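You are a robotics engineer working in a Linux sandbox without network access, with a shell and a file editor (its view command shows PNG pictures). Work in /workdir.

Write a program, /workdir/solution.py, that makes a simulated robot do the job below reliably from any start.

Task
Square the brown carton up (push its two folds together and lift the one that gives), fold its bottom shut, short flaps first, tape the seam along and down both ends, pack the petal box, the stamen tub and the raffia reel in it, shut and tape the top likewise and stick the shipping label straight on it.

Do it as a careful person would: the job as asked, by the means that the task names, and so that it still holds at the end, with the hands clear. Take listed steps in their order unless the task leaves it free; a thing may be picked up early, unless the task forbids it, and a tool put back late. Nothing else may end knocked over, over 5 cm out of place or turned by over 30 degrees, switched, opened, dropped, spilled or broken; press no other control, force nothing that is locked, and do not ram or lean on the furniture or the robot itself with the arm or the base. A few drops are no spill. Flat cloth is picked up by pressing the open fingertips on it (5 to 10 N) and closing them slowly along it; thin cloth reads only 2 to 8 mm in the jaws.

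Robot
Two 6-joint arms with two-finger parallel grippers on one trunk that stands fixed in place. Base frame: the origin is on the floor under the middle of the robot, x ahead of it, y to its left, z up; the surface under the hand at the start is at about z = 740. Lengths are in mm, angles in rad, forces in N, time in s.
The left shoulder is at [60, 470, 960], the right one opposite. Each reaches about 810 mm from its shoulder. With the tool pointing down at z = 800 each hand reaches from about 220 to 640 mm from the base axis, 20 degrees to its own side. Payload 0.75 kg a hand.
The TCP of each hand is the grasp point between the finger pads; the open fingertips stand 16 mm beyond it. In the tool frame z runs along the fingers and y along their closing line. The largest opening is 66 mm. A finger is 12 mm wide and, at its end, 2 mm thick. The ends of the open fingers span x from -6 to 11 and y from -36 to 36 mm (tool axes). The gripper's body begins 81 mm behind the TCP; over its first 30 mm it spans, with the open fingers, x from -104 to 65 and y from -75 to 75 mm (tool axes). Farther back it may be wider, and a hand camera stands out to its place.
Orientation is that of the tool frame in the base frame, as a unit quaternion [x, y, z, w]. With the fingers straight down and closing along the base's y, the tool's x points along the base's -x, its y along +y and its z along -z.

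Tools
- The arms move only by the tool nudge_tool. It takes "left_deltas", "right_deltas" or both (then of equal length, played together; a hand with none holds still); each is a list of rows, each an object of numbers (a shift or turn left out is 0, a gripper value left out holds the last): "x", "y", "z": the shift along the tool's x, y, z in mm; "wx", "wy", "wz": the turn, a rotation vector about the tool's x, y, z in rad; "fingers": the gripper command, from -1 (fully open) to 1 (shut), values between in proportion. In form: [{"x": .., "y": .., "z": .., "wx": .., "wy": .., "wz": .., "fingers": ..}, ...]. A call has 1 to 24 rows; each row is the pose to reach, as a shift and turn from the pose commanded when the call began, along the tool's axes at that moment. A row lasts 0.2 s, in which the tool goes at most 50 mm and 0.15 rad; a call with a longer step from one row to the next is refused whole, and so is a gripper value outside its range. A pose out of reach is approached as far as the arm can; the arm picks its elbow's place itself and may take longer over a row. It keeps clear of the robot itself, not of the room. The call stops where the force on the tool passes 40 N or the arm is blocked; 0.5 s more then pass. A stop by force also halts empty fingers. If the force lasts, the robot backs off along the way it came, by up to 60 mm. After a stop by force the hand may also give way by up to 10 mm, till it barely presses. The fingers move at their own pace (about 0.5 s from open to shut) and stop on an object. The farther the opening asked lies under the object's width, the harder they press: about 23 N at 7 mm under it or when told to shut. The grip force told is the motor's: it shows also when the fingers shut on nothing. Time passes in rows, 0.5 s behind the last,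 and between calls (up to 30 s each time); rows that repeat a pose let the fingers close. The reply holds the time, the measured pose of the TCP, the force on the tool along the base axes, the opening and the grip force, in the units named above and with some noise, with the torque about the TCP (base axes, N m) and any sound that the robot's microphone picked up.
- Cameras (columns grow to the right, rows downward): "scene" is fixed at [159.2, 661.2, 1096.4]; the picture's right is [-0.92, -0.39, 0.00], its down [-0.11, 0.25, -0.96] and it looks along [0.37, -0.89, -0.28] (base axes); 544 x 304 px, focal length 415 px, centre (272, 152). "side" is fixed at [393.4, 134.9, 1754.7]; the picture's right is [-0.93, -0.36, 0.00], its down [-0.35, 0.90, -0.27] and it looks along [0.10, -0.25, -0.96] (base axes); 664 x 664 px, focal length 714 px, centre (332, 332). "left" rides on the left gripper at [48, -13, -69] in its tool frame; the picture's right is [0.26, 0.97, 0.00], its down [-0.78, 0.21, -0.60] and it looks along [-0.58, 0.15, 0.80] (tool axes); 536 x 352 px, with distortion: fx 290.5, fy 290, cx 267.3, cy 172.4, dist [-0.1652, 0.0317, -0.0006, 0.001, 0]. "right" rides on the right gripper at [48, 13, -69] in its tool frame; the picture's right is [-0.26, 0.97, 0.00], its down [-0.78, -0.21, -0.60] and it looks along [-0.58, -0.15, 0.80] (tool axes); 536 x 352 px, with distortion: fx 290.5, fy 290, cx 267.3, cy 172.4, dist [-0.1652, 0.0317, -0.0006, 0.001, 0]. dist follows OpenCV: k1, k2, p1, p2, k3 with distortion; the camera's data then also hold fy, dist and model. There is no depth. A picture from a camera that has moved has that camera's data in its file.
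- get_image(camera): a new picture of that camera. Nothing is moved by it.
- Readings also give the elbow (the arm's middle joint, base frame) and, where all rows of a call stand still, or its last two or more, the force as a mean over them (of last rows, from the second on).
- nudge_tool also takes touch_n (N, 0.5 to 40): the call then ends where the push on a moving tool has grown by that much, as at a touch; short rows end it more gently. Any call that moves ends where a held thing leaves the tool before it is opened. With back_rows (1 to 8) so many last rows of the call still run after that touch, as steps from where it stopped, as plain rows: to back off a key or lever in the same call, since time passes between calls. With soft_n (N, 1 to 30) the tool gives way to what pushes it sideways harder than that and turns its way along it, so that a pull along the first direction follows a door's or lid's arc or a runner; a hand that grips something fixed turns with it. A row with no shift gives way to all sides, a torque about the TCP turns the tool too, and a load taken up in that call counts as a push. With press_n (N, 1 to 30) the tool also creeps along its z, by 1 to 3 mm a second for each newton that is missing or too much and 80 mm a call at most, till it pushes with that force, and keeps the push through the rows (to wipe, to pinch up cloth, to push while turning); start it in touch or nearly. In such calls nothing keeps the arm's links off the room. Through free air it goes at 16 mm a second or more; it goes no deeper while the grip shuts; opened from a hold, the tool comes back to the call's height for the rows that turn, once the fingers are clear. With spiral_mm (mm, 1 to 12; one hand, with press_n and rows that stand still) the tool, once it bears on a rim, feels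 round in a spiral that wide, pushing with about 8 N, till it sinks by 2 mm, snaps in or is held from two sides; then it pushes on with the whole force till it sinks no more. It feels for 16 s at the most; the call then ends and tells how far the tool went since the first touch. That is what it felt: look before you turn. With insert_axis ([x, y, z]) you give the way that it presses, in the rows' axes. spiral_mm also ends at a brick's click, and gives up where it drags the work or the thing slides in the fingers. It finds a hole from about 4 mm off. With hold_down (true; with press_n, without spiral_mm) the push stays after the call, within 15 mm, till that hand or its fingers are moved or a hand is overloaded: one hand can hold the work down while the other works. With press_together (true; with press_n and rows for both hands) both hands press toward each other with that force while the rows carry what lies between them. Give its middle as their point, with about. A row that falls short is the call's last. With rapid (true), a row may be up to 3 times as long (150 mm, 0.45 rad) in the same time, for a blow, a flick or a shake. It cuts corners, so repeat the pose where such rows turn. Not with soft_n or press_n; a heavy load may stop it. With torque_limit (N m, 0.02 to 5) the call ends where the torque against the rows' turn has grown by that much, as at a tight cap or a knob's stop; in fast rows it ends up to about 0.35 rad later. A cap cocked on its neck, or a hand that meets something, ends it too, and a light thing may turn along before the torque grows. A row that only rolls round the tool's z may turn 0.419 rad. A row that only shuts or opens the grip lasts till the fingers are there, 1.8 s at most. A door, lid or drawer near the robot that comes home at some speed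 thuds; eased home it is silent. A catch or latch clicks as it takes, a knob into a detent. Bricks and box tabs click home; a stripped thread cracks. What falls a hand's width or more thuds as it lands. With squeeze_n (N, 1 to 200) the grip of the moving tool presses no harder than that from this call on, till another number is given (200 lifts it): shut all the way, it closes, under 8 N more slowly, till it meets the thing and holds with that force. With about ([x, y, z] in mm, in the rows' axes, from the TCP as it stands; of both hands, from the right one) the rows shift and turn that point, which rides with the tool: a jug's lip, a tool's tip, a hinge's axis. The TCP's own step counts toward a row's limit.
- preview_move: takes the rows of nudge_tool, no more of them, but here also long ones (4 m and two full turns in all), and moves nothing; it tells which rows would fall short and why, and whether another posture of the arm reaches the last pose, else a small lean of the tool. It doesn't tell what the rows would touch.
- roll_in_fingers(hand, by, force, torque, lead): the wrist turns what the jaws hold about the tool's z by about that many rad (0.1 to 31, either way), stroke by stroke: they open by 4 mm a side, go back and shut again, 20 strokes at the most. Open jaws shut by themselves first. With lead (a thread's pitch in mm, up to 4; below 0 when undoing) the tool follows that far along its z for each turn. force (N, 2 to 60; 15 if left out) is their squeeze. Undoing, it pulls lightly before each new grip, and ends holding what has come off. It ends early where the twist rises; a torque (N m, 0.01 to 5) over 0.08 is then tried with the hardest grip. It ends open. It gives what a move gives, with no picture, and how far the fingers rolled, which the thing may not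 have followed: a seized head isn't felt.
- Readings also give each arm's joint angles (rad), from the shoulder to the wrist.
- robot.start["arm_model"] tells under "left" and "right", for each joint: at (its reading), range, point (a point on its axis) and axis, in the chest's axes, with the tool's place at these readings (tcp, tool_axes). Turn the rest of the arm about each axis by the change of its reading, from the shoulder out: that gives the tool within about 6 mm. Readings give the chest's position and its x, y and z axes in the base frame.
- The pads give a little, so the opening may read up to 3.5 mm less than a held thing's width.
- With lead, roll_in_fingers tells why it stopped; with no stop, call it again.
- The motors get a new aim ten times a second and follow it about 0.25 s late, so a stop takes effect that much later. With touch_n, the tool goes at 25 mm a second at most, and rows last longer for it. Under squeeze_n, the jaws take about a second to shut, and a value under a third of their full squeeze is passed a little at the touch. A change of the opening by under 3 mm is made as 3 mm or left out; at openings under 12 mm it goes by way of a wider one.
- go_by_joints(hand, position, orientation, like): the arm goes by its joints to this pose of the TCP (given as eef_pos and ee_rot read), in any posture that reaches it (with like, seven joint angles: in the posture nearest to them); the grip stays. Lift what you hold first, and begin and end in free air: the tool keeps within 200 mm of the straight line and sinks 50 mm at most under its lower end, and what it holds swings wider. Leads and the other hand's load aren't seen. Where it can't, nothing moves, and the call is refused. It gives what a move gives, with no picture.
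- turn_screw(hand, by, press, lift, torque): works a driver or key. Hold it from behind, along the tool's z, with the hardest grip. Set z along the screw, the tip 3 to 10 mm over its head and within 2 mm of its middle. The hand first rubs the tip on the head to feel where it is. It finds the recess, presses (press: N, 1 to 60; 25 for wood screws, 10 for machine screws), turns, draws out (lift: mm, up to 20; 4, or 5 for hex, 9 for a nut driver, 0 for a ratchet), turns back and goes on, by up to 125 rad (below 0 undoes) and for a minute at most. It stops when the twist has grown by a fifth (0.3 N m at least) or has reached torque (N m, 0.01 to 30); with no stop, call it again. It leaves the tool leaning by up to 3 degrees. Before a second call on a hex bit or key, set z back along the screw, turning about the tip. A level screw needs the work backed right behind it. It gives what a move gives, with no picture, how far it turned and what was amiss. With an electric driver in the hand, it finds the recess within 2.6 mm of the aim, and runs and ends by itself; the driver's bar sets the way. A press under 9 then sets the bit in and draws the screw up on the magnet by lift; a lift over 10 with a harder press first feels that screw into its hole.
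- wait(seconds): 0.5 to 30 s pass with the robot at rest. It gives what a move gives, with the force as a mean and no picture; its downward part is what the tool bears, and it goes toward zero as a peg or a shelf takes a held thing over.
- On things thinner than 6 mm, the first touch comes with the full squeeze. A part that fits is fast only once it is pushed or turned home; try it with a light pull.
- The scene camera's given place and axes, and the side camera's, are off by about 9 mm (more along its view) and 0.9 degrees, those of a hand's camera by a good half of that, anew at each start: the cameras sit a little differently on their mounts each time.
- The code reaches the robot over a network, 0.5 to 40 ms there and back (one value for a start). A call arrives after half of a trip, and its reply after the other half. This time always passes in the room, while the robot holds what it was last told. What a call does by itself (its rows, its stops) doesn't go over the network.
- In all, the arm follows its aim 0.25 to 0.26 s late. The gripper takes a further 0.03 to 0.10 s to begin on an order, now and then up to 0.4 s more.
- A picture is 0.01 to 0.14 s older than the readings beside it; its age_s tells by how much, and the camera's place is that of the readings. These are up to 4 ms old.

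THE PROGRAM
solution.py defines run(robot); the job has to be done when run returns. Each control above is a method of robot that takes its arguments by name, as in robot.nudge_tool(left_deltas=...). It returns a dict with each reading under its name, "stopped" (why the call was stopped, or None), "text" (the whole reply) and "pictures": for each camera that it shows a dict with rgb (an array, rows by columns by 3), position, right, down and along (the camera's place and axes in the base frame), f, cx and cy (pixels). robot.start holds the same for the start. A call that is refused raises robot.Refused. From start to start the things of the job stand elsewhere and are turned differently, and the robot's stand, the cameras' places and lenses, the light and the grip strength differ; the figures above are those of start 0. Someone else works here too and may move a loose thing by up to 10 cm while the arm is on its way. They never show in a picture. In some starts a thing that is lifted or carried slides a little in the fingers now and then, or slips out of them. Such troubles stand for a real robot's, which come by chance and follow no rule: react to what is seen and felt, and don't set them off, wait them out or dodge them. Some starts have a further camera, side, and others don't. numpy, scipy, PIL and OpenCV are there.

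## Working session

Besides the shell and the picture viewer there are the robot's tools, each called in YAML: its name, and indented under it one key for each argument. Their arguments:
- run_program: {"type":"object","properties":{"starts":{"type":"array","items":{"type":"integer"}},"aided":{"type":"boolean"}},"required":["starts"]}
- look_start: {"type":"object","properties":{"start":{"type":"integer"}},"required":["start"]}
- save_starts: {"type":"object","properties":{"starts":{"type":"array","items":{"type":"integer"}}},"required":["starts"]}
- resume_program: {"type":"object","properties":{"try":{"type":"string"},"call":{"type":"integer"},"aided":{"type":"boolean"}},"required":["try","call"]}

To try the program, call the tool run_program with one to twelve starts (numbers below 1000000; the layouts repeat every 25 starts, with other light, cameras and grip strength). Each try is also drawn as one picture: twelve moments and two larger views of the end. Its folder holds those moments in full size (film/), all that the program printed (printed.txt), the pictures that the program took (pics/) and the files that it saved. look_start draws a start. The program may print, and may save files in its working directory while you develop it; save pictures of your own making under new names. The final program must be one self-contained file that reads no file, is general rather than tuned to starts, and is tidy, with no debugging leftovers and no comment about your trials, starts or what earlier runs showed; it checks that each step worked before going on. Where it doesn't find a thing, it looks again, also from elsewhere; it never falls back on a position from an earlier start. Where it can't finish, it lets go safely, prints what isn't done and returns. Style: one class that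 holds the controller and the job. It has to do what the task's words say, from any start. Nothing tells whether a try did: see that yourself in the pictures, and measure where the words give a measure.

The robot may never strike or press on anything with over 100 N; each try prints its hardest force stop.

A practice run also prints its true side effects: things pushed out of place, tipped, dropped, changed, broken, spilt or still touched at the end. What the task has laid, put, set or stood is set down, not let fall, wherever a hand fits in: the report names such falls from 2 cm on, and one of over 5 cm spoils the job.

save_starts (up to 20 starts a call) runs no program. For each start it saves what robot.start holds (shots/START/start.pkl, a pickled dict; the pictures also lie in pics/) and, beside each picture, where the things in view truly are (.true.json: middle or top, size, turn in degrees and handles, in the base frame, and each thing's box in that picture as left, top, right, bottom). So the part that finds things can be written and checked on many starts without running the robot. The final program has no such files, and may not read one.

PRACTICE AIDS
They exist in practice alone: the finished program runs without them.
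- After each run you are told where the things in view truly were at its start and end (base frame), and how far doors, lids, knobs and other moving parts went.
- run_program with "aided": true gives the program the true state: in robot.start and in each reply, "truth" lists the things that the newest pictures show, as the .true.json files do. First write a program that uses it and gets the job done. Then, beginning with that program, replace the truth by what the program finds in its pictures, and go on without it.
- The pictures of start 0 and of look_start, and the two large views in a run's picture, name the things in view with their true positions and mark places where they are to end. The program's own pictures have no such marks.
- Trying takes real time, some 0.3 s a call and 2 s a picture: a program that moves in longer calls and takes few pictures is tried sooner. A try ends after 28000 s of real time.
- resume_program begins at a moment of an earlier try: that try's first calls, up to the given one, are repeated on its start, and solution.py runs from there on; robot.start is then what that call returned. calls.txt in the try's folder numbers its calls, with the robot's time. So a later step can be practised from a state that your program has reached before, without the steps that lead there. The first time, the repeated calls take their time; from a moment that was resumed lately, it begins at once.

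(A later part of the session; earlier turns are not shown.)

```bash
cd /workdir && ls && ls dev dev/job && wc -l dev/job/* && cat dev/job/a_geom.py
```

```text
dev
pics
runs
shots
solution.py
start0
tmp
dev:
b.sh
e1.py
e10.py
e11.py
e12.py
e13.py
e14.py
e15.py
e16.py
e17.py
e18.py
e19.py
e2.py
e20.py
e21.py
e22.py
e23.py
e24.py
e25.py
e26.py
e27.py
e28.py
e29.py
e3.py
e30.py
e31.py
e4.py
e5.py
e6.py
e7.py
e8.py
e9.py
f1.py
f2.py
f3.py
h.py
job
lib.py
mk.sh
mock.py
off.py
v.py
wrap.py
z.py

dev/job:
a_geom.py
b_core.py
c_square.py
  239 dev/job/a_geom.py
  295 dev/job/b_core.py
   76 dev/job/c_square.py
  610 total
"""Squares a flat carton, shuts and tapes its bottom, packs it, shuts and tapes its top and labels it."""
import cv2
import numpy as np
from scipy.spatial.transform import Rotation

HANDS = ('left', 'right')
OPEN, SHUT = -1.0, 1.0
TABLE = 740.0


# ---------------------------------------------------------------- geometry (mm, degrees)

def vec(*values):
    return np.array(values, float)


def unit(v):
    return np.asarray(v, float) / np.linalg.norm(v)


def sin(degrees):
    return np.sin(np.radians(degrees))


def cos(degrees):
    return np.cos(np.radians(degrees))


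def wrap(degrees, period=360.0):
    return (degrees + period / 2) % period - period / 2


def heading(v):
    return np.degrees(np.arctan2(v[1], v[0]))


def rx(a):
    c, s = cos(a), sin(a)
    return np.array([[1, 0, 0], [0, c, -s], [0, s, c]])


def ry(a):
    c, s = cos(a), sin(a)
    return np.array([[c, 0, s], [0, 1, 0], [-s, 0, c]])


def rz(a):
    c, s = cos(a), sin(a)
    return np.array([[c, -s, 0], [s, c, 0], [0, 0, 1]])


def rotvec(R):
    return Rotation.from_matrix(R).as_rotvec()


def rotmat(w):
    return Rotation.from_rotvec(w).as_matrix()


def frame(z, x):
    """The frame with this z axis whose x axis is nearest to x."""
    z = unit(z)
    x = unit(np.asarray(x, float) - z * np.dot(x, z))
    return np.column_stack([x, np.cross(z, x), z])


UP = vec(0, 0, 1)
DOWN = frame(-UP, [-1, 0, 0])


def by_tip(place, R, side=0.0):
    """The pose that has the fingers' end, `side` mm along their closing line, at a place."""
    return place - R @ vec(0, side, 16), R


def tool(azimuth, tilt, roll=0.0):
    """Fingers leaning from straight down toward an azimuth, camera underneath, then rolled."""
    return rz(azimuth) @ ry(-tilt) @ DOWN @ rz(roll)


# ---------------------------------------------------------------- the arms (joint angles in rad)

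SHOULDER = {'left': vec(60, 470, 960), 'right': vec(60, -470, 960)}
MIRROR = {'left': -1.0, 'right': 1.0}
UPPER_ARM, FOREARM, HAND_LENGTH = vec(59.55, 0, 300), 300.0, 199.7
LOWEST = vec(-3.054, -1.815, 0.035, -3.054, -1.8326, -3.054)
HIGHEST = vec(3.054, 1.2217, 3.1067, 3.054, 2.199, 3.054)
FRICTION_BAND = vec(4, 16, 8, 2, 3, 1.5) * 1e-3
STIFFNESS = vec(165, 320, 350, 90, 170, 15) * 1e3
SAG_PER_TORQUE = vec(0, 3.6, 1.9, 15, 13, 0) * 1e-6
FLANGE = ry(90)
CAMERA_PLACE = {'left': vec(48, -13, -69), 'right': vec(48, 13, -69)}
CAMERA_AXES = {'left': frame([-0.5767, 0.1545, 0.8022], [0.2588, 0.9659, 0]),
               'right': frame([-0.5767, -0.1545, 0.8022], [-0.2588, 0.9659, 0])}


def chain(hand, q):
    """The TCP, the tool's axes, and a point and the direction of each joint's axis."""
    m, a = MIRROR[hand], np.degrees(q)
    waist = rz(m * a[0])
    upper = waist @ ry(a[1])
    fore = upper @ ry(a[2] - 90)
    rolled = fore @ rx(m * a[3])
    R = rolled @ ry(a[4]) @ rx(m * a[5]) @ FLANGE
    shoulder = SHOULDER[hand]
    elbow = shoulder + upper @ UPPER_ARM
    wrist = elbow + FOREARM * fore[:, 0]
    points = np.array([shoulder, shoulder, elbow, wrist, wrist, wrist])
    axes = np.array([m * UP, waist[:, 1], waist[:, 1], m * fore[:, 0], rolled[:, 1], m * R[:, 2]])
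    return wrist + HAND_LENGTH * R[:, 2], R, points, axes


def forward(hand, q):
    return chain(hand, q)[:2]


def inverse(hand, p, R, near):
    """The joint angles for a pose in the wrist posture nearest to `near`; None if the arm is too short."""
    m, d = MIRROR[hand], p - HAND_LENGTH * R[:, 2] - SHOULDER[hand]
    reach, upper = np.linalg.norm(d), np.linalg.norm(UPPER_ARM)
    if not 50 < reach < upper + FOREARM:
        return None
    waist, rise = np.arctan2(d[1], d[0]), np.arctan2(d[2], np.hypot(d[0], d[1]))
    at_shoulder = np.arccos((upper ** 2 + reach ** 2 - FOREARM ** 2) / (2 * upper * reach))
    at_wrist = np.arccos((FOREARM ** 2 + reach ** 2 - upper ** 2) / (2 * FOREARM * reach))
    shoulder = np.pi / 2 - rise - at_shoulder - np.arctan2(UPPER_ARM[0], UPPER_ARM[2])
    pitch = at_wrist - rise
    M = (rz(np.degrees(waist)) @ ry(np.degrees(pitch))).T @ R @ FLANGE.T
    postures = [vec(m * waist, shoulder, pitch + np.pi / 2 - shoulder, m * np.arctan2(s * M[1, 0], -s * M[2, 0]),
                    s * np.arccos(np.clip(M[0, 0], -1, 1)), m * np.arctan2(s * M[0, 1], s * M[0, 2])) for s in (1, -1)]
    return min(postures, key=lambda q: np.abs(q - near).sum())


def droop(hand, q, push):
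    """How far the soft joints rest from their command under the arm's weight while the TCP exerts `push`."""
    p, R, points, axes = chain(hand, q)
    shoulder, elbow, wrist = points[1:4]
    weights = [(7.8, (shoulder + elbow) / 2, 2), (7.4, (elbow + wrist) / 2, 3), (7.8, wrist + 90 * R[:, 2], 6)]
    own = sum((np.cross(at - points, -weight * UP) * axes).sum(1) * (np.arange(6) < joints)
              for weight, at, joints in weights)
    return own * SAG_PER_TORQUE - (np.cross(p - points, push) * axes).sum(1) / STIFFNESS


# ---------------------------------------------------------------- the things, as lists of convex solids

LENGTH, WIDTH, CARD = 240.0, 170.0, 3.7
FLAP, SLOT = 86.0, 3.3
HINGE = (50.7, 47.0)
CUBE = np.array([[x, y, z] for x in (-.5, .5) for y in (-.5, .5) for z in (-.5, .5)])


def carton_plates(corner, flaps):
    """The carton's plates about its middle: long walls along x, the tube along z, `corner` degrees between the walls.

    `flaps` holds how far the flaps are folded in, at the +z end and then the -z end, for the sides -y, +x, +y, -x.
    """
    long, short = vec(LENGTH, 0, 0), WIDTH * vec(cos(corner), sin(corner), 0)
    plates = []
    for side, (edge, middle) in enumerate([(long, -short / 2), (short, long / 2), (-long, short / 2), (-short, -long / 2)]):
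        along = unit(edge)
        out, hinge = vec(along[1], -along[0], 0), HINGE[side % 2]
        middle = middle + out * CARD / 2
        plates.append(middle + CUBE @ np.array([edge, CARD * out, 2 * hinge * UP]))
        for end, angle in ((1, flaps[side]), (-1, flaps[4 + side])):
            way, normal = end * cos(angle) * UP - sin(angle) * out, end * sin(angle) * UP + cos(angle) * out
            plates.append(middle + end * hinge * UP + FLAP / 2 * way
                          + CUBE @ np.array([edge - 2 * SLOT * along, CARD * normal, FLAP * way]))
    return np.array(plates)


def lying_pose(x, y, yaw, corner):
    """The middle and axes of the tube lying on a long wall, given that wall's middle; +z is the carton's bottom."""
    axes = rz(yaw) @ np.array([[0, 0, -1], [-1, 0, 0], [0, 1, 0]])
    return vec(x, y, TABLE + CARD) + axes @ vec(cos(corner), sin(corner), 0) * WIDTH / 2, axes


# ---------------------------------------------------------------- pictures

FOCAL, CANVAS, BLOOM = 290.0, (620, 400), 0.6
CENTRE = vec(*CANVAS) / 2
FINGERS = ([(0, 108), (222, 102), (228, 140), (100, 400), (0, 400)], [(388, 158), (425, 152), (620, 255), (620, 400), (420, 400)])


def project(camera, points):
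    place, axes = camera
    local = (points - place) @ axes
    return CENTRE + FOCAL * local[..., :2] / np.maximum(local[..., 2:], 15.0)


def unproject(camera, pixels, height):
    """Where the rays through these pixels meet a level plane."""
    place, axes = camera
    pixels = np.asarray(pixels, float)
    rays = np.concatenate([(pixels - CENTRE) / FOCAL, np.ones_like(pixels[..., :1])], -1) @ axes.T
    return place + rays * (height - place[2]) / np.minimum(rays[..., 2:], -1e-3)


def sample(image, pixels):
    grid = pixels.astype(np.float32).reshape(len(pixels), -1, 2)
    return cv2.remap(image, grid[..., 0], grid[..., 1], cv2.INTER_LINEAR).reshape(pixels.shape[:-1])


def outline(camera, solids, spacing=7.0):
    """Points on the solids' joint outline: two vertex numbers, the share between them, and the outward normal."""
    corners = project(camera, solids).astype(np.float32)
    cover, marks = np.zeros(CANVAS[::-1], np.uint8), []
    for k, pixels in enumerate(corners):
        hull = cv2.convexHull(pixels, returnPoints=False)[:, 0]
        cv2.fillConvexPoly(cover, np.round(pixels[hull] * 16).astype(np.int32), 1, shift=4)
        for i, j in zip(hull, np.roll(hull, -1)):
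            step = pixels[j] - pixels[i]
            count = min(int(np.hypot(*step) / spacing + 0.6), 80)
            if count:
                normal = vec(step[1], -step[0]) / np.hypot(*step)
                marks += [(k * len(pixels) + i, k * len(pixels) + j, (n + 0.5) / count, *normal) for n in range(count)]
    marks = np.array(marks).reshape(-1, 5)
    if not len(marks):
        return marks
    beyond = locate(camera, solids, marks) + 2.0 * marks[:, 3:]
    return marks[sample(cover.astype(np.float32), beyond[:, None])[:, 0] < 0.5]


def locate(camera, solids, marks):
    vertices, share = solids.reshape(-1, 3), marks[:, 2:3]
    return project(camera, (1 - share) * vertices[marks[:, 0].astype(int)] + share * vertices[marks[:, 1].astype(int)])


def find_edges(inside, clear, pixels, normals, reach):
    """How far along each normal the nearest step out of `inside` lies; nan where there is none in clear view."""
    steps = np.arange(-reach - 4, reach + 5)
    line = pixels[:, None] + steps[:, None] * normals[:, None]
    level, usable = sample(inside, line), sample(clear, line) > 0.99
    n = 2 * reach + 1
    before, after = level[:, 4:n + 4], level[:, 5:n + 5]
    found = ((before >= 0.5) & (after < 0.5) & (level[:, 2:n + 2] > 0.6) & (level[:, 7:n + 7] < 0.4)
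             & usable[:, 2:n + 2] & usable[:, 5:n + 5] & usable[:, 8:n + 8])
    offsets = np.where(found, steps[4:n + 4] + (before - 0.5) / np.maximum(before - after, 1e-3) - BLOOM, np.inf)
    nearest = offsets[np.arange(len(pixels)), np.abs(offsets).argmin(1)]
    return np.where(np.isfinite(nearest), nearest, np.nan)
```

```bash
cd /workdir && cat dev/job/b_core.py
```

```text
# ---------------------------------------------------------------- the controller and the job

# Joint offsets, shoulder shift, camera shift and camera turn: how far each may be off.
ERROR_SPREAD = np.r_[vec(25, 10, 10, 60, 50, 50) * 1e-3, [10.0] * 3, [5.0] * 3, [0.009] * 3]
# Camera places and spins that show those errors best.
SURVEY = {'right': [(420, -210, 1060, 10), (210, -160, 1060, 20), (230, -210, 1100, -80), (500, -500, 1050, -110),
                    (270, -420, 1040, -100), (260, -480, 1020, 90), (350, -30, 1050, -170), (530, -160, 1060, 180)],
          'left': [(220, -20, 1030, -30), (350, -70, 1060, 170), (500, 180, 1030, -110), (220, 60, 1020, 20),
                   (210, 60, 1090, 50), (470, 30, 1050, 60), (540, 140, 1080, 150), (250, 190, 1270, 120)]}
PARK = {'left': vec(300, 330, 1060), 'right': vec(300, -540, 1060)}
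USUAL = vec(0, 0, 1, 0, 1, 0)


class CartonPacker:
    """Holds the arms' controller, the vision and the steps of the job."""

    def __init__(self, robot):
        self.robot = robot
        self.reading = dict(robot.start)
        self.error = {hand: np.zeros(15) for hand in HANDS}
        self.slack = {hand: np.zeros(6) for hand in HANDS}
        self.push = {hand: np.zeros(3) for hand in HANDS}
        self.grip = {hand: OPEN for hand in HANDS}
        self.table_tone = {hand: vec(-0.07, 0.0) for hand in HANDS}
        self.joints, self.aim, self.command = {}, {}, {}
        self.anchor(*HANDS)

    # ------------------------------------------------------------ moving

    def call(self, name, **arguments):
        reply = getattr(self.robot, name)(**arguments)
        self.reading.update(reply)
        return reply

    def read_joints(self, hand):
        return np.delete(np.asarray(self.reading[hand + '_joint angles'], float), 2)

    def place_of(self, hand, q):
        p, R = forward(hand, q)
        return p + self.error[hand][6:9], R

    def pose(self, hand):
        """Where the tool truly is."""
        return self.place_of(hand, self.read_joints(hand) + self.error[hand][:6])

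    def force(self, hand):
        return np.asarray(self.reading[hand + '_wrist_force'], float)

    def opening(self, hand):
        return self.reading[hand + '_gripper_width']

    def solve(self, hand, p, R, near=None, margin=0.01):
        """The true joint angles for a pose; None if it is out of reach."""
        q = inverse(hand, p - self.error[hand][6:9], R, self.joints[hand] if near is None else near)
        if q is not None:
            read = q - self.error[hand][:6]
            if (read > LOWEST + margin).all() and (read < HIGHEST - margin).all():
                return q
        return None

    def order(self, hand, q, slack):
        """The joint command under which the arm comes to rest at the true angles q."""
        asked = q - self.error[hand][:6] + FRICTION_BAND * slack - droop(hand, q, self.push[hand])
        return np.clip(asked, LOWEST + 0.003, HIGHEST - 0.003)

    def anchor(self, *hands):
        """Takes the measured pose of a hand in free air as its aim, which clears any drift."""
        for hand in hands:
            self.joints[hand] = self.read_joints(hand) + self.error[hand][:6]
            self.aim[hand] = self.pose(hand)
            self.command[hand] = forward(hand, self.order(hand, self.joints[hand], self.slack[hand]))

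    def travel(self, hand, p, R, near=USUAL):
        """Goes through free air by the joints."""
        q = self.solve(hand, p, R, near)
        if q is None:
            raise RuntimeError(f'a place is out of the {hand} arm\'s reach')
        slack = np.clip((q - self.joints[hand]) / 0.004, -1, 1)
        asked = self.order(hand, q, slack)
        place, axes = forward(hand, asked)
        self.call('go_by_joints', hand=hand, position=place.tolist(), like=np.insert(asked, 2, 0).tolist(),
                  orientation=Rotation.from_matrix(axes).as_quat().tolist())
        self.joints[hand], self.aim[hand], self.command[hand], self.slack[hand] = q, (p, R), (place, axes), slack

    def stations(self, hand, state, goal, count):
        """The states of one arm, row by row, on its way to a waypoint: joint angles, or (place, axes, grip)."""
        (p0, R0), q0 = state['aim'], state['joints']
        for k in range(1, count + 1):
            if isinstance(goal, np.ndarray):
                q, grip = q0 + (goal - q0) * k / count, state['grip']
                aim = self.place_of(hand, q)
            else:
                p, R, grip = goal
                aim = p0 + (p - p0) * k / count, R0 @ rotmat(rotvec(R0.T @ R) * k / count)
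                q = self.solve(hand, *aim, state['joints'])
                if q is None:
                    raise RuntimeError(f'a place is out of the {hand} arm\'s reach')
            slack = np.clip(state['slack'] + (q - state['joints']) / 0.004, -1, 1)
            state = dict(aim=aim, joints=q, slack=slack, grip=grip, command=forward(hand, self.order(hand, q, slack)))
            yield state

    def rows(self, ways, step, turn):
        """Cuts the hands' waypoints, which they pass together, into rows that the robot accepts."""
        rows = [{hand: {key: getattr(self, key)[hand] for key in ('aim', 'joints', 'slack', 'grip', 'command')} for hand in ways}]
        for index in range(max(map(len, ways.values()))):
            goals, count = {}, 1.0
            for hand, way in ways.items():
                state, goal = rows[-1][hand], way[index] if index < len(way) else ()
                if isinstance(goal, np.ndarray):
                    count = max(count, np.abs(goal - state['joints']).max() / 0.08 * 35 / step)
                else:
                    kept = (*state['aim'], state['grip'])
                    goal = [old if new is None else new for new, old in zip((*goal, None, None, None), kept)]
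                    count = max(count, np.linalg.norm(goal[0] - kept[0]) / step,
                                np.degrees(np.linalg.norm(rotvec(kept[1].T @ goal[1]))) / turn)
                goals[hand] = goal
            count = int(np.ceil(count - 1e-9))
            for states in zip(*[self.stations(hand, rows[-1][hand], goals[hand], count) for hand in ways]):
                last, jumps = rows[-1], {}
                for hand, state in zip(ways, states):
                    (p0, R0), (p1, R1) = last[hand]['command'], state['command']
                    jumps[hand] = p0, R0, p1 - p0, rotvec(R0.T @ R1)
                parts = 1 + int(max(max(np.linalg.norm(d) / 49, np.linalg.norm(w) / 0.148) for _, _, d, w in jumps.values()))
                rows += [{hand: {**state, 'command': (p + d * k / parts, R @ rotmat(w * k / parts))}
                          for (hand, (p, R, d, w)), state in zip(jumps.items(), states)} for k in range(1, parts + 1)]
        return rows[1:]

    def move(self, left=None, right=None, step=35.0, turn=7.0, **options):
        """Moves one or both hands through waypoints; tells whether they got through without a stop."""
        ways = {hand: way if isinstance(way, list) else [way] for hand, way in zip(HANDS, (left, right)) if way is not None}
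        rows = self.rows(ways, step, turn)
        for first in range(0, len(rows), 24):
            part, deltas = rows[first:first + 24], {}
            for hand in ways:
                p0, R0 = self.command[hand]
                deltas[hand + '_deltas'] = [
                    dict(zip(('x', 'y', 'z', 'wx', 'wy', 'wz', 'fingers'), map(float, (
                        *(row[hand]['command'][0] - p0) @ R0, *rotvec(R0.T @ row[hand]['command'][1]), row[hand]['grip']))))
                    for row in part]
            reply = self.call('nudge_tool', **deltas, **options)
            for hand in ways:
                for key, value in part[-1][hand].items():
                    getattr(self, key)[hand] = value
            if reply['stopped'] or 'out of reach' in reply['text']:
                for hand in ways:
                    self.slack[hand] = np.zeros(6)
                self.anchor(*ways)
                return False
        return True

    # ------------------------------------------------------------ seeing

    def view(self, hand):
        """A picture of a hand's camera, freed of distortion, as brightness and two colour ratios."""
        picture = self.call('get_image', camera=hand)['pictures'][hand]
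        lens = np.array([[picture['f'], 0, picture['cx']], [0, picture['fy'], picture['cy']], [0, 0, 1]])
        ideal = np.array([[FOCAL, 0, CENTRE[0]], [0, FOCAL, CENTRE[1]], [0, 0, 1]])
        grid = cv2.initUndistortRectifyMap(lens, np.asarray(picture['dist']), None, ideal, CANVAS, cv2.CV_32FC1)
        rgb = cv2.remap(cv2.GaussianBlur(picture['rgb'].astype(np.float32), (0, 0), 0.7), *grid, cv2.INTER_LINEAR)
        free = np.ones(CANVAS[::-1], np.float32)
        for wedge in FINGERS:
            cv2.fillPoly(free, [np.array(wedge, np.int32)], 0)
        free = free[:, ::int(-MIRROR[hand])] * (cv2.remap(np.ones(picture['rgb'].shape[:2], np.float32), *grid, cv2.INTER_LINEAR) > 0.99)
        light, logs = rgb.mean(2), np.log(rgb + 4)
        q = self.read_joints(hand)
        p, R = forward(hand, q)
        axes = np.column_stack([picture['right'], picture['down'], picture['along']])
        return dict(hand=hand, joints=q, mount=((picture['position'] - p) @ R, R.T @ axes), light=light,
                    tone=logs[..., ::2] - logs[..., 1:2], free=free, clear=free * (light > 30))

    def camera(self, view, error=None):
        """The true place and axes of the camera that took a view."""
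        error = self.error[view['hand']] if error is None else error
        p, R = forward(view['hand'], view['joints'] + error[:6])
        return p + error[6:9] + R @ (view['mount'][0] + error[9:12]), R @ view['mount'][1] @ rotmat(error[12:15])

    def aim_camera(self, hand, place, target, spin):
        """The tool pose that has the camera at a place with the target in the gap between the fingers."""
        R = frame(target - place, [-sin(spin), cos(spin), 0]) @ rx(-10) @ CAMERA_AXES[hand].T
        return place - R @ CAMERA_PLACE[hand], R

    def learn_table_tone(self, views):
        """Takes the table's colour as the reference for a camera, which cancels its colour cast."""
        hand, tones = views[0]['hand'], []
        pixels = np.mgrid[:CANVAS[0]:4, :CANVAS[1]:4].T
        for view in views:
            x, y, _ = np.moveaxis(unproject(self.camera(view), pixels, TABLE), -1, 0)
            tone, light = view['tone'][::4, ::4], view['light'][::4, ::4]
            tones.append(tone[(view['free'][::4, ::4] > 0) & (light > 45) & (light < 140) & (x > 380) & (x < 680)
                              & (y > -650) & (y < 400) & (np.abs(tone - (-0.07, 0)).max(2) < 0.18)])
        self.table_tone[hand] = np.median(np.concatenate(tones), 0)

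    def shows(self, view, colour):
        """Per pixel, from 0 to 1, how much it has the colour of a thing."""
        red, blue = np.moveaxis(view['tone'] - self.table_tone[view['hand']], -1, 0)
        if colour == 'card':
            share = np.minimum((red - blue) / 0.66, -blue / 0.3)
        return np.clip(share, 0, 1).astype(np.float32)

    def fit(self, views, colour, scene, guess, spread, reaches):
        """Fits the outline of a model to the views; `scene(x)` gives its solids and the cameras.

        Returns the parameters, their uncertainty, and how many outline points lie on an edge and how many don't.
        """
        guess, spread, size = np.asarray(guess, float), np.asarray(spread, float), len(guess)
        maps, x = [self.shows(view, colour) for view in views], np.zeros(size)
        for reach in reaches:
            solids, cameras = scene(guess + x * spread)
            sights, misses, in_view = [], [], 0
            for view, camera, inside in zip(views, cameras, maps):
                marks = outline(camera, solids)
                if len(marks):
                    pixels = locate(camera, solids, marks)
                    offsets = find_edges(inside, view['clear'], pixels, marks[:, 3:], reach)
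                    in_view += np.sum(sample(view['clear'], (pixels + 4 * marks[:, 3:])[:, None]) > 0.99)
                    marks = marks[np.isfinite(offsets)]
                    misses += list(offsets[np.isfinite(offsets)])
                sights.append(marks)

            def across(at):
                solids, cameras = scene(guess + at * spread)
                return np.concatenate([(locate(camera, solids, marks) * marks[:, 3:]).sum(1) for camera, marks in zip(cameras, sights)])

            here, misses, change = across(x), np.array(misses), np.zeros(size)
            slope = np.column_stack([(across(x + 0.01 * e) - here) / 0.01 for e in np.eye(size)])
            for scale in (0.6, 0.4, 0.3, 0.2, 0.2):
                weight = 0.5 / (1 + ((misses - slope @ change) / max(scale * reach, 0.8)) ** 2) ** 2 / max(reach / 6, 1)
                normal = slope.T * weight @ slope + np.eye(size)
                change = np.linalg.solve(normal, slope.T * weight @ misses - x)
            x = x + change
        hits = int(np.sum(np.abs(misses - slope @ change) < 1.5))
        return guess + x * spread, np.sqrt(np.diag(np.linalg.inv(normal))) * spread, hits, max(in_view - hits, 0)

    def plan_view(self, views, colour, height, cell=5.0):
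        """The views laid onto a level plane: a grid of places, and the colour's share there (nan where unseen)."""
        grid = np.stack([*np.meshgrid(np.arange(150, 800, cell), np.arange(-750, 600, cell), indexing='ij')], -1)
        points = np.concatenate([grid, np.full_like(grid[..., :1], height)], -1)
        total, count = 0, 0
        for view in views:
            pixels = project(self.camera(view), points)
            seen = sample(view['clear'], pixels) > 0.99
            total, count = total + seen * sample(self.shows(view, colour), pixels), count + seen
        return grid, np.where(count > 0, total / np.maximum(count, 1), np.nan)

    def spot_flat_carton(self, views):
        """The rough place and turn of the flat carton: the card-coloured oblong with table all round it."""
        grid, share = self.plan_view(views, 'card', TABLE + 10)
        evidence, best = np.nan_to_num(2 * share - 1).astype(np.float32), (-np.inf,)
        local = (np.mgrid[:121, :121].transpose(1, 2, 0) - 60) * 5.0
        for yaw in range(-45, 46, 5):
            beyond = (np.abs(local @ rz(yaw)[:2, :2]) - (HINGE[0] + FLAP, (LENGTH + WIDTH) / 2)).max(2)
            score = cv2.filter2D(evidence, -1, ((beyond < 0) - 1.0 * (beyond > 0) * (beyond < 35)).astype(np.float32),
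                                 borderType=cv2.BORDER_CONSTANT)
            score[grid[..., 0] < 330] = -np.inf
            if score.max() > best[0]:
                best = score.max(), grid.reshape(-1, 2)[score.argmax()], yaw
        return np.r_[best[1] + rz(best[2])[:2, 1] * WIDTH / 2, best[2]]

    def calibrate(self):
        """Finds the flat carton and, from many views of it, each arm's joint offsets and camera mount."""
        self.travel('left', PARK['left'], DOWN)
        views = []
        for place in (vec(250, -150, 1200), vec(250, -350, 1200)):
            self.travel('right', *self.aim_camera('right', place, vec(480, place[1], TABLE), 0))
            views.append(self.view('right'))
        self.learn_table_tone(views)
        rough = self.spot_flat_carton(views)
        middle, _ = lying_pose(*rough, 2)
        for hand, stations in SURVEY.items():
            for *place, spin in stations:
                pose = self.aim_camera(hand, vec(*place), middle, spin)
                if self.solve(hand, *pose, USUAL, 0.05) is not None:
                    self.travel(hand, *pose)
                    self.call('wait', seconds=0.5)
                    views.append(self.view(hand))
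            self.travel(hand, PARK[hand], DOWN)
            self.learn_table_tone([view for view in views if view['hand'] == hand])
        return self.learn_errors(views, rough)

    def learn_errors(self, views, rough):
        plates = carton_plates(2, np.zeros(8))

        def scene(x):
            middle, axes = lying_pose(*x[30:], 2)
            errors = dict(zip(HANDS, (x[:15], x[15:30])))
            return middle + plates @ axes.T, [self.camera(view, errors[view['hand']]) for view in views]

        x, doubt, hits, misses = self.fit(views, 'card', scene, np.r_[np.zeros(30), rough], np.r_[ERROR_SPREAD, ERROR_SPREAD, 50, 50, 10],
                                          (50, 50, 35, 25, 16, 10, 6, 4, 3, 3))
        self.error = dict(zip(HANDS, (x[:15], x[15:30])))
        self.anchor(*HANDS)
        self.lying = np.r_[x[30:], 2.0]
        return x, doubt, hits, misses
```

```bash
cd /workdir && cat dev/job/c_square.py && cat dev/wrap.py && cat dev/f2.py dev/f3.py && cat dev/b.sh && cat dev/mock.py
```

```text
    # ------------------------------------------------------------ squaring the carton up

    def fold_pose(self, hand, place, yaw, lean, across):
        """Shut fingers with the back of one finger's end at a place, leaning toward the carton and along its fold."""
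        push, ahead = MIRROR[hand] * rz(yaw)[:, 1], rz(yaw)[:, 0]
        z = unit(push * np.tan(np.radians(lean)) + ahead * np.tan(np.radians(across)) - UP)
        R = frame(z, np.cross(rz(yaw)[:, 1], z))
        return *by_tip(place + UP * 6 * abs(R[2, 0]) - 2 * push, R), SHUT

    def square(self):
        """Pushes the two folds together and lifts them, well past square, as the creases spring back."""
        x, y, yaw, _ = self.lying
        left = rz(yaw)[:, 1]
        fold = vec(x, y, TABLE) + left * LENGTH / 2
        across = next(a for a in range(0, 50, 5) if all(
            self.solve('left', *self.fold_pose('left', fold + UP * z - 15 * left, yaw, 30, a)[:2], USUAL, 0.1) is not None for z in (0, 190)))

        def hands(front, end, back=0.0, rise=0.0):
            """The poses that hold the folds while the long wall stands at `front` degrees and the short one at `end`."""
            opened = min((front + end - 2) / 70, 1.0)
            ramps = 30 + 8 * opened, 24 + 11 * opened
            heights = LENGTH * sin(front) + 2.7 - 6 * min(front / 20, 1), WIDTH * sin(end) + 3 - 7 * opened
            runs = 0, LENGTH * cos(front) + WIDTH * cos(end)
            return {hand: self.fold_pose(hand, fold - left * run - MIRROR[hand] * left * (CARD * sin(angle) + back) + UP * (height + rise),
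                                         yaw, ramp, across * (hand == 'left'))
                    for hand, ramp, height, run, angle in zip(HANDS, ramps, heights, runs, (front, end))}

        def squeeze(force):
            self.push = {hand: MIRROR[hand] * left * force for hand in HANDS}

        for hand, pose in hands(0, 2, 12, 170).items():
            self.travel(hand, *pose[:2])
        self.move(**hands(0, 2, 12, 40))
        for rise in (0, -1, 1, 0):
            self.move(**hands(0, 2, 10, 8), step=10)
            self.settle(0.8, **hands(0, 2, 3, rise))
            force, spans = 0.0, []
            for end in (2, 2, 2, 2, 4, 6, 8, 11, 14, 18, 22):
                felt = (self.force('left') - self.force('right')) @ left / 2
                force = np.clip(force + min(0.7 * (21 - max(end - 11, 0) - felt), 9), 0, 30)
                squeeze(force)
                self.move(**hands(0, end, 0, rise), step=5)
                spans.append(np.linalg.norm(np.subtract(*[p + 16 * R[:, 2] for p, R in map(self.pose, HANDS)])))
            self.probe(); log(np.array(spans))
            if spans[-1] < spans[3] - 3:
                break
            self.move(**hands(0, 4), step=8)
            squeeze(0)
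            self.move(**hands(0, 2, 10, 2), step=8)
            self.anchor(*HANDS)
        else:
            raise RuntimeError('the carton does not open')
        for front, end, force in ((4, 24, 8), (12, 28, 5), (22, 34, 3), (30, 40, 2), (37, 48, 2), (43, 57, 2), (49, 63, 2), (54, 70, 2), (60, 77, 3)):
            squeeze(force)
            self.move(**hands(front, end), step=12)
            self.probe()
        squeeze(0)
        for front, end in ((50, 68), (40, 58), (30, 50), (15, 61), (4, 70)):
            self.move(**hands(front, end), step=15)
            self.probe()
        self.move(**hands(1, 74, 25), step=10)
        self.move(**hands(1, 74, 50, 130))
        self.anchor(*HANDS)

    def settle(self, within, **goals):
        """Moves through free air and makes up for what the soft joints fall short by."""
        self.move(**goals, step=10)
        for _ in range(4):
            self.anchor(*goals)
            if all(np.linalg.norm(self.aim[hand][0] - goal[0]) < within for hand, goal in goals.items()):
                return
            self.move(**goals, step=10)

    def probe(self):
        pass


# ======================================================== dev wrapper (not in the final program)
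import pickle, builtins, traceback, os, time
np.set_printoptions(precision=1, suppress=True, linewidth=170)
def log(*a):
    with open('out.txt','a') as f: builtins.print(*a,file=f)
def I(v): return ','.join(str(int(round(x))) for x in np.ravel(v))
class Dev(CartonPacker):
    verbose=False
    def __init__(s,robot):
        s.n=0; s.truth={}; s.note(robot.start); CartonPacker.__init__(s,robot)
    def note(s,r):
        for t in r.get('truth',[]): s.truth[t['name']]=t; t['n']=s.n
    def save(s):
        d={k:v for k,v in s.__dict__.items() if k not in('robot','reading')}; d['reading']={k:v for k,v in s.reading.items() if k!='pictures'}
        pickle.dump(d,open(f'state{s.n}.pkl','wb'))
    def call(s,name,**kw):
        r=CartonPacker.call(s,name,**kw); s.n+=1; s.note(r)
        extra=[l for l in r['text'].split('\n') if l and not l.startswith(('left_','right_','chest','time_s','stops so far','taken')) and 'allow a turn' not in l]
        if extra: log('  TEXT',s.n,[l[:150] for l in extra])
        return r
    def show(s,hands=HANDS,more=''):
        o=f'[{s.n}]'
        for h in hands:
            p,R=s.pose(h); o+=f" {h[0]} p={I(p)} e={I(p-s.aim[h][0])} F={I(s.force(h))}"+(f" w={s.opening(h):.1f}" if s.reading[h+'_gripper_force']>1 and s.opening(h)>0.5 else '')
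        log(o,more)
    def move(s,left=None,right=None,**kw):
        ok=CartonPacker.move(s,left,right,**kw); s.save()
        if s.verbose or not ok: s.show([h for h,w in zip(HANDS,(left,right)) if w is not None])
        return ok
    def travel(s,*a,**k):
        CartonPacker.travel(s,*a,**k); s.save()
    def view(s,hand):
        v=CartonPacker.view(s,hand); v['n']=s.n; s.save()
        pickle.dump(dict(reading=s.reading,error=s.error,tone=s.table_tone,truth=s.truth),open(f'view{s.n}.pkl','wb'))
        return v
    def look(s,cam,name=None):
        pic=s.call('get_image',camera=cam)['pictures'][cam]; s.save()
        if name: cv2.imwrite(f'{name}.png',pic['rgb'][:,:,::-1])
    def angles(s):
        T={k[13:]:t for k,t in s.truth.items() if k.startswith('brown carton') and t.get('n',0)>=s.n-2}
        g=lambda n:(f"{T[n]['now']:.0f}" if n in T else '?')
        w=[T[k]['now'] if k!='back wall' else 180-T[k]['now'] for k in('left wall','right wall','back wall') if k in T]
        t=T.get('')
        return ' '.join(['w',I(w[:1]),'B',*[g(k+' bottom flap') for k in ('front','back','left','right')],'T',*[g(k+' top flap') for k in ('front','back','left','right')],f"({I(t['centre'])} {t['yaw']:.0f} {t['tilt']})" if t else ''])
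def resume(robot,run,n):
    import glob
    d=Dev.__new__(Dev); d.__dict__.update(pickle.load(open(glob.glob(f'/workdir/runs/{run}*/state{n}.pkl')[0],'rb'))); d.robot=robot
    return d
def run(robot):
    try: main(robot)
    except Exception: log(''.join(traceback.format_exc().splitlines(True)[-9:]))
def _probe(s,name=None,cam='side'):
    s.look(cam if cam in s.cams else 'scene',name or f'p{s.n}'); s.show(HANDS,s.angles())
Dev.probe=_probe; Dev.cams=('scene','side')
def main(robot):
    d=resume(robot,'050_start9',55); d.lying=vec(435.2,-33.2,-13.7,2); Dev.cams=('scene',)
    d.square(); d.probe()
def main(robot):
    d=resume(robot,'050_start9',55); first=True; rng=np.random.default_rng(0); d.look('scene')
    for k in range(44):
        zl,zr,tl,tr,N,ac=rng.uniform([1.5,6,30,22,16,0],[4.5,12,48,40,29,20])
        t=d.truth['brown carton back wall']; yaw=heading(t['axis'])+180; left=rz(yaw)[:,1]; w0=180-t['now']
        c=vec(t['centre'][0]+2.2,t['centre'][1]+2.8,740)+left*170
        def H(back,rise=0,lift=0): return dict(left=d.fold_pose('left',c+left*(120+back)+UP*(zl+rise),yaw,tl,ac),right=d.fold_pose('right',c-left*(290+back)+UP*(zr+rise+lift),yaw,tr,0))
        if first:
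            for h,p in H(10,170).items(): d.travel(h,*p[:2])
            d.move(**H(10,30)); first=False
        d.move(**H(10,6),step=10); d.settle(1.2,**H(3))
        def state():
            P={h:(d.pose(h)[0]+d.pose(h)[1]@vec(0,0,16)-c)@rz(yaw) for h in HANDS}; P['left'][2]-=6*abs(d.pose('left')[1][2,0]); return P,(d.force('left')-d.force('right'))@left/2
        f=0
        def go(lift):
            d.push={h:MIRROR[h]*left*f for h in HANDS}; d.move(**H(0,0,lift),step=5)
        for i,lift in enumerate((0,0,0,0,6,12,19)):
            f=min(f+min((N-state()[1])*0.7,9),36); go(lift)
            if i==1: P0,_=state()
        P,F=state(); d.look('scene'); w=180-d.truth['brown carton back wall']['now']
        log(f"{'OK ' if w>4 else '-- '} zl {P0['left'][2]:.1f} zr {P0['right'][2]:.1f} tl {tl:.0f} tr {tr:.0f} ac {ac:.0f} N {F:.0f} | zl {P['left'][2]:.1f} D {np.linalg.norm(P['left']-P['right']):.1f} w {w0:.1f} {w:.1f}")
        go(3); f=0; d.push={h:np.zeros(3) for h in HANDS}; d.move(**H(12,1),step=5); d.anchor(*HANDS); d.look('scene')
#!/bin/bash
cd /workdir; cat dev/job/[a-y]_*.py dev/wrap.py "$@" > solution.py
"""kinematic dry run of solution.py: mock.py run call"""
import sys,os,pickle,glob,runpy,traceback,numpy as np
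G=runpy.run_path('/workdir/solution.py'); globals().update({k:G[k] for k in('forward','inverse','droop','HANDS','rotmat','Rotation','vec')})
class Mock:
    class Refused(Exception): pass
    def __init__(s,st):
        s.r=dict(st['reading']); s.start=s.r; s.cmd=dict(st['command'])
        s.q={h:np.delete(np.array(s.r[h+'_joint angles']),2) for h in HANDS}
    def reply(s):
        r=dict(s.r); r.update(stopped=None,text='',pictures={})
        for h in HANDS:
            q=inverse(h,*s.cmd[h],s.q[h])
            if q is not None: s.q[h]=q+droop(h,q,np.zeros(3))
            r[h+'_joint angles']=np.insert(s.q[h],2,0).tolist()
        return r
    def nudge_tool(s,**kw):
        for h in HANDS:
            p,R=s.cmd[h]
            for o in kw.get(h+'_deltas') or []:
                s.cmd[h]=(p+R@vec(*[o.get(k,0) for k in 'xyz']),R@rotmat([o.get(k,0) for k in('wx','wy','wz')]))
                q=inverse(h,*s.cmd[h],s.q[h]); s.q[h]=s.q[h] if q is None else q
        return s.reply()
    def go_by_joints(s,hand,position,orientation,like=None):
        s.cmd[hand]=(vec(*position),Rotation.from_quat(orientation).as_matrix()); s.q[hand]=np.delete(vec(*like),2); return s.reply()
    def wait(s,seconds): return s.reply()
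    def get_image(s,camera):
        p=dict(pickle.load(open('/workdir/shots/9/start.pkl','rb'))['pictures'][camera]); return dict(text='',stopped=None,pictures={camera:p})
st=pickle.load(open(glob.glob(f'/workdir/runs/{sys.argv[1]}*/state{sys.argv[2]}.pkl')[0],'rb'))
os.makedirs('/tmp/mock',exist_ok=True); os.chdir('/tmp/mock'); open('out.txt','w').close()
G['run'](Mock(st)); o=open('out.txt').read()
print(o if os.environ.get('V') else o[o.index('  File'):] if '  File' in o else 'mock ok')
```

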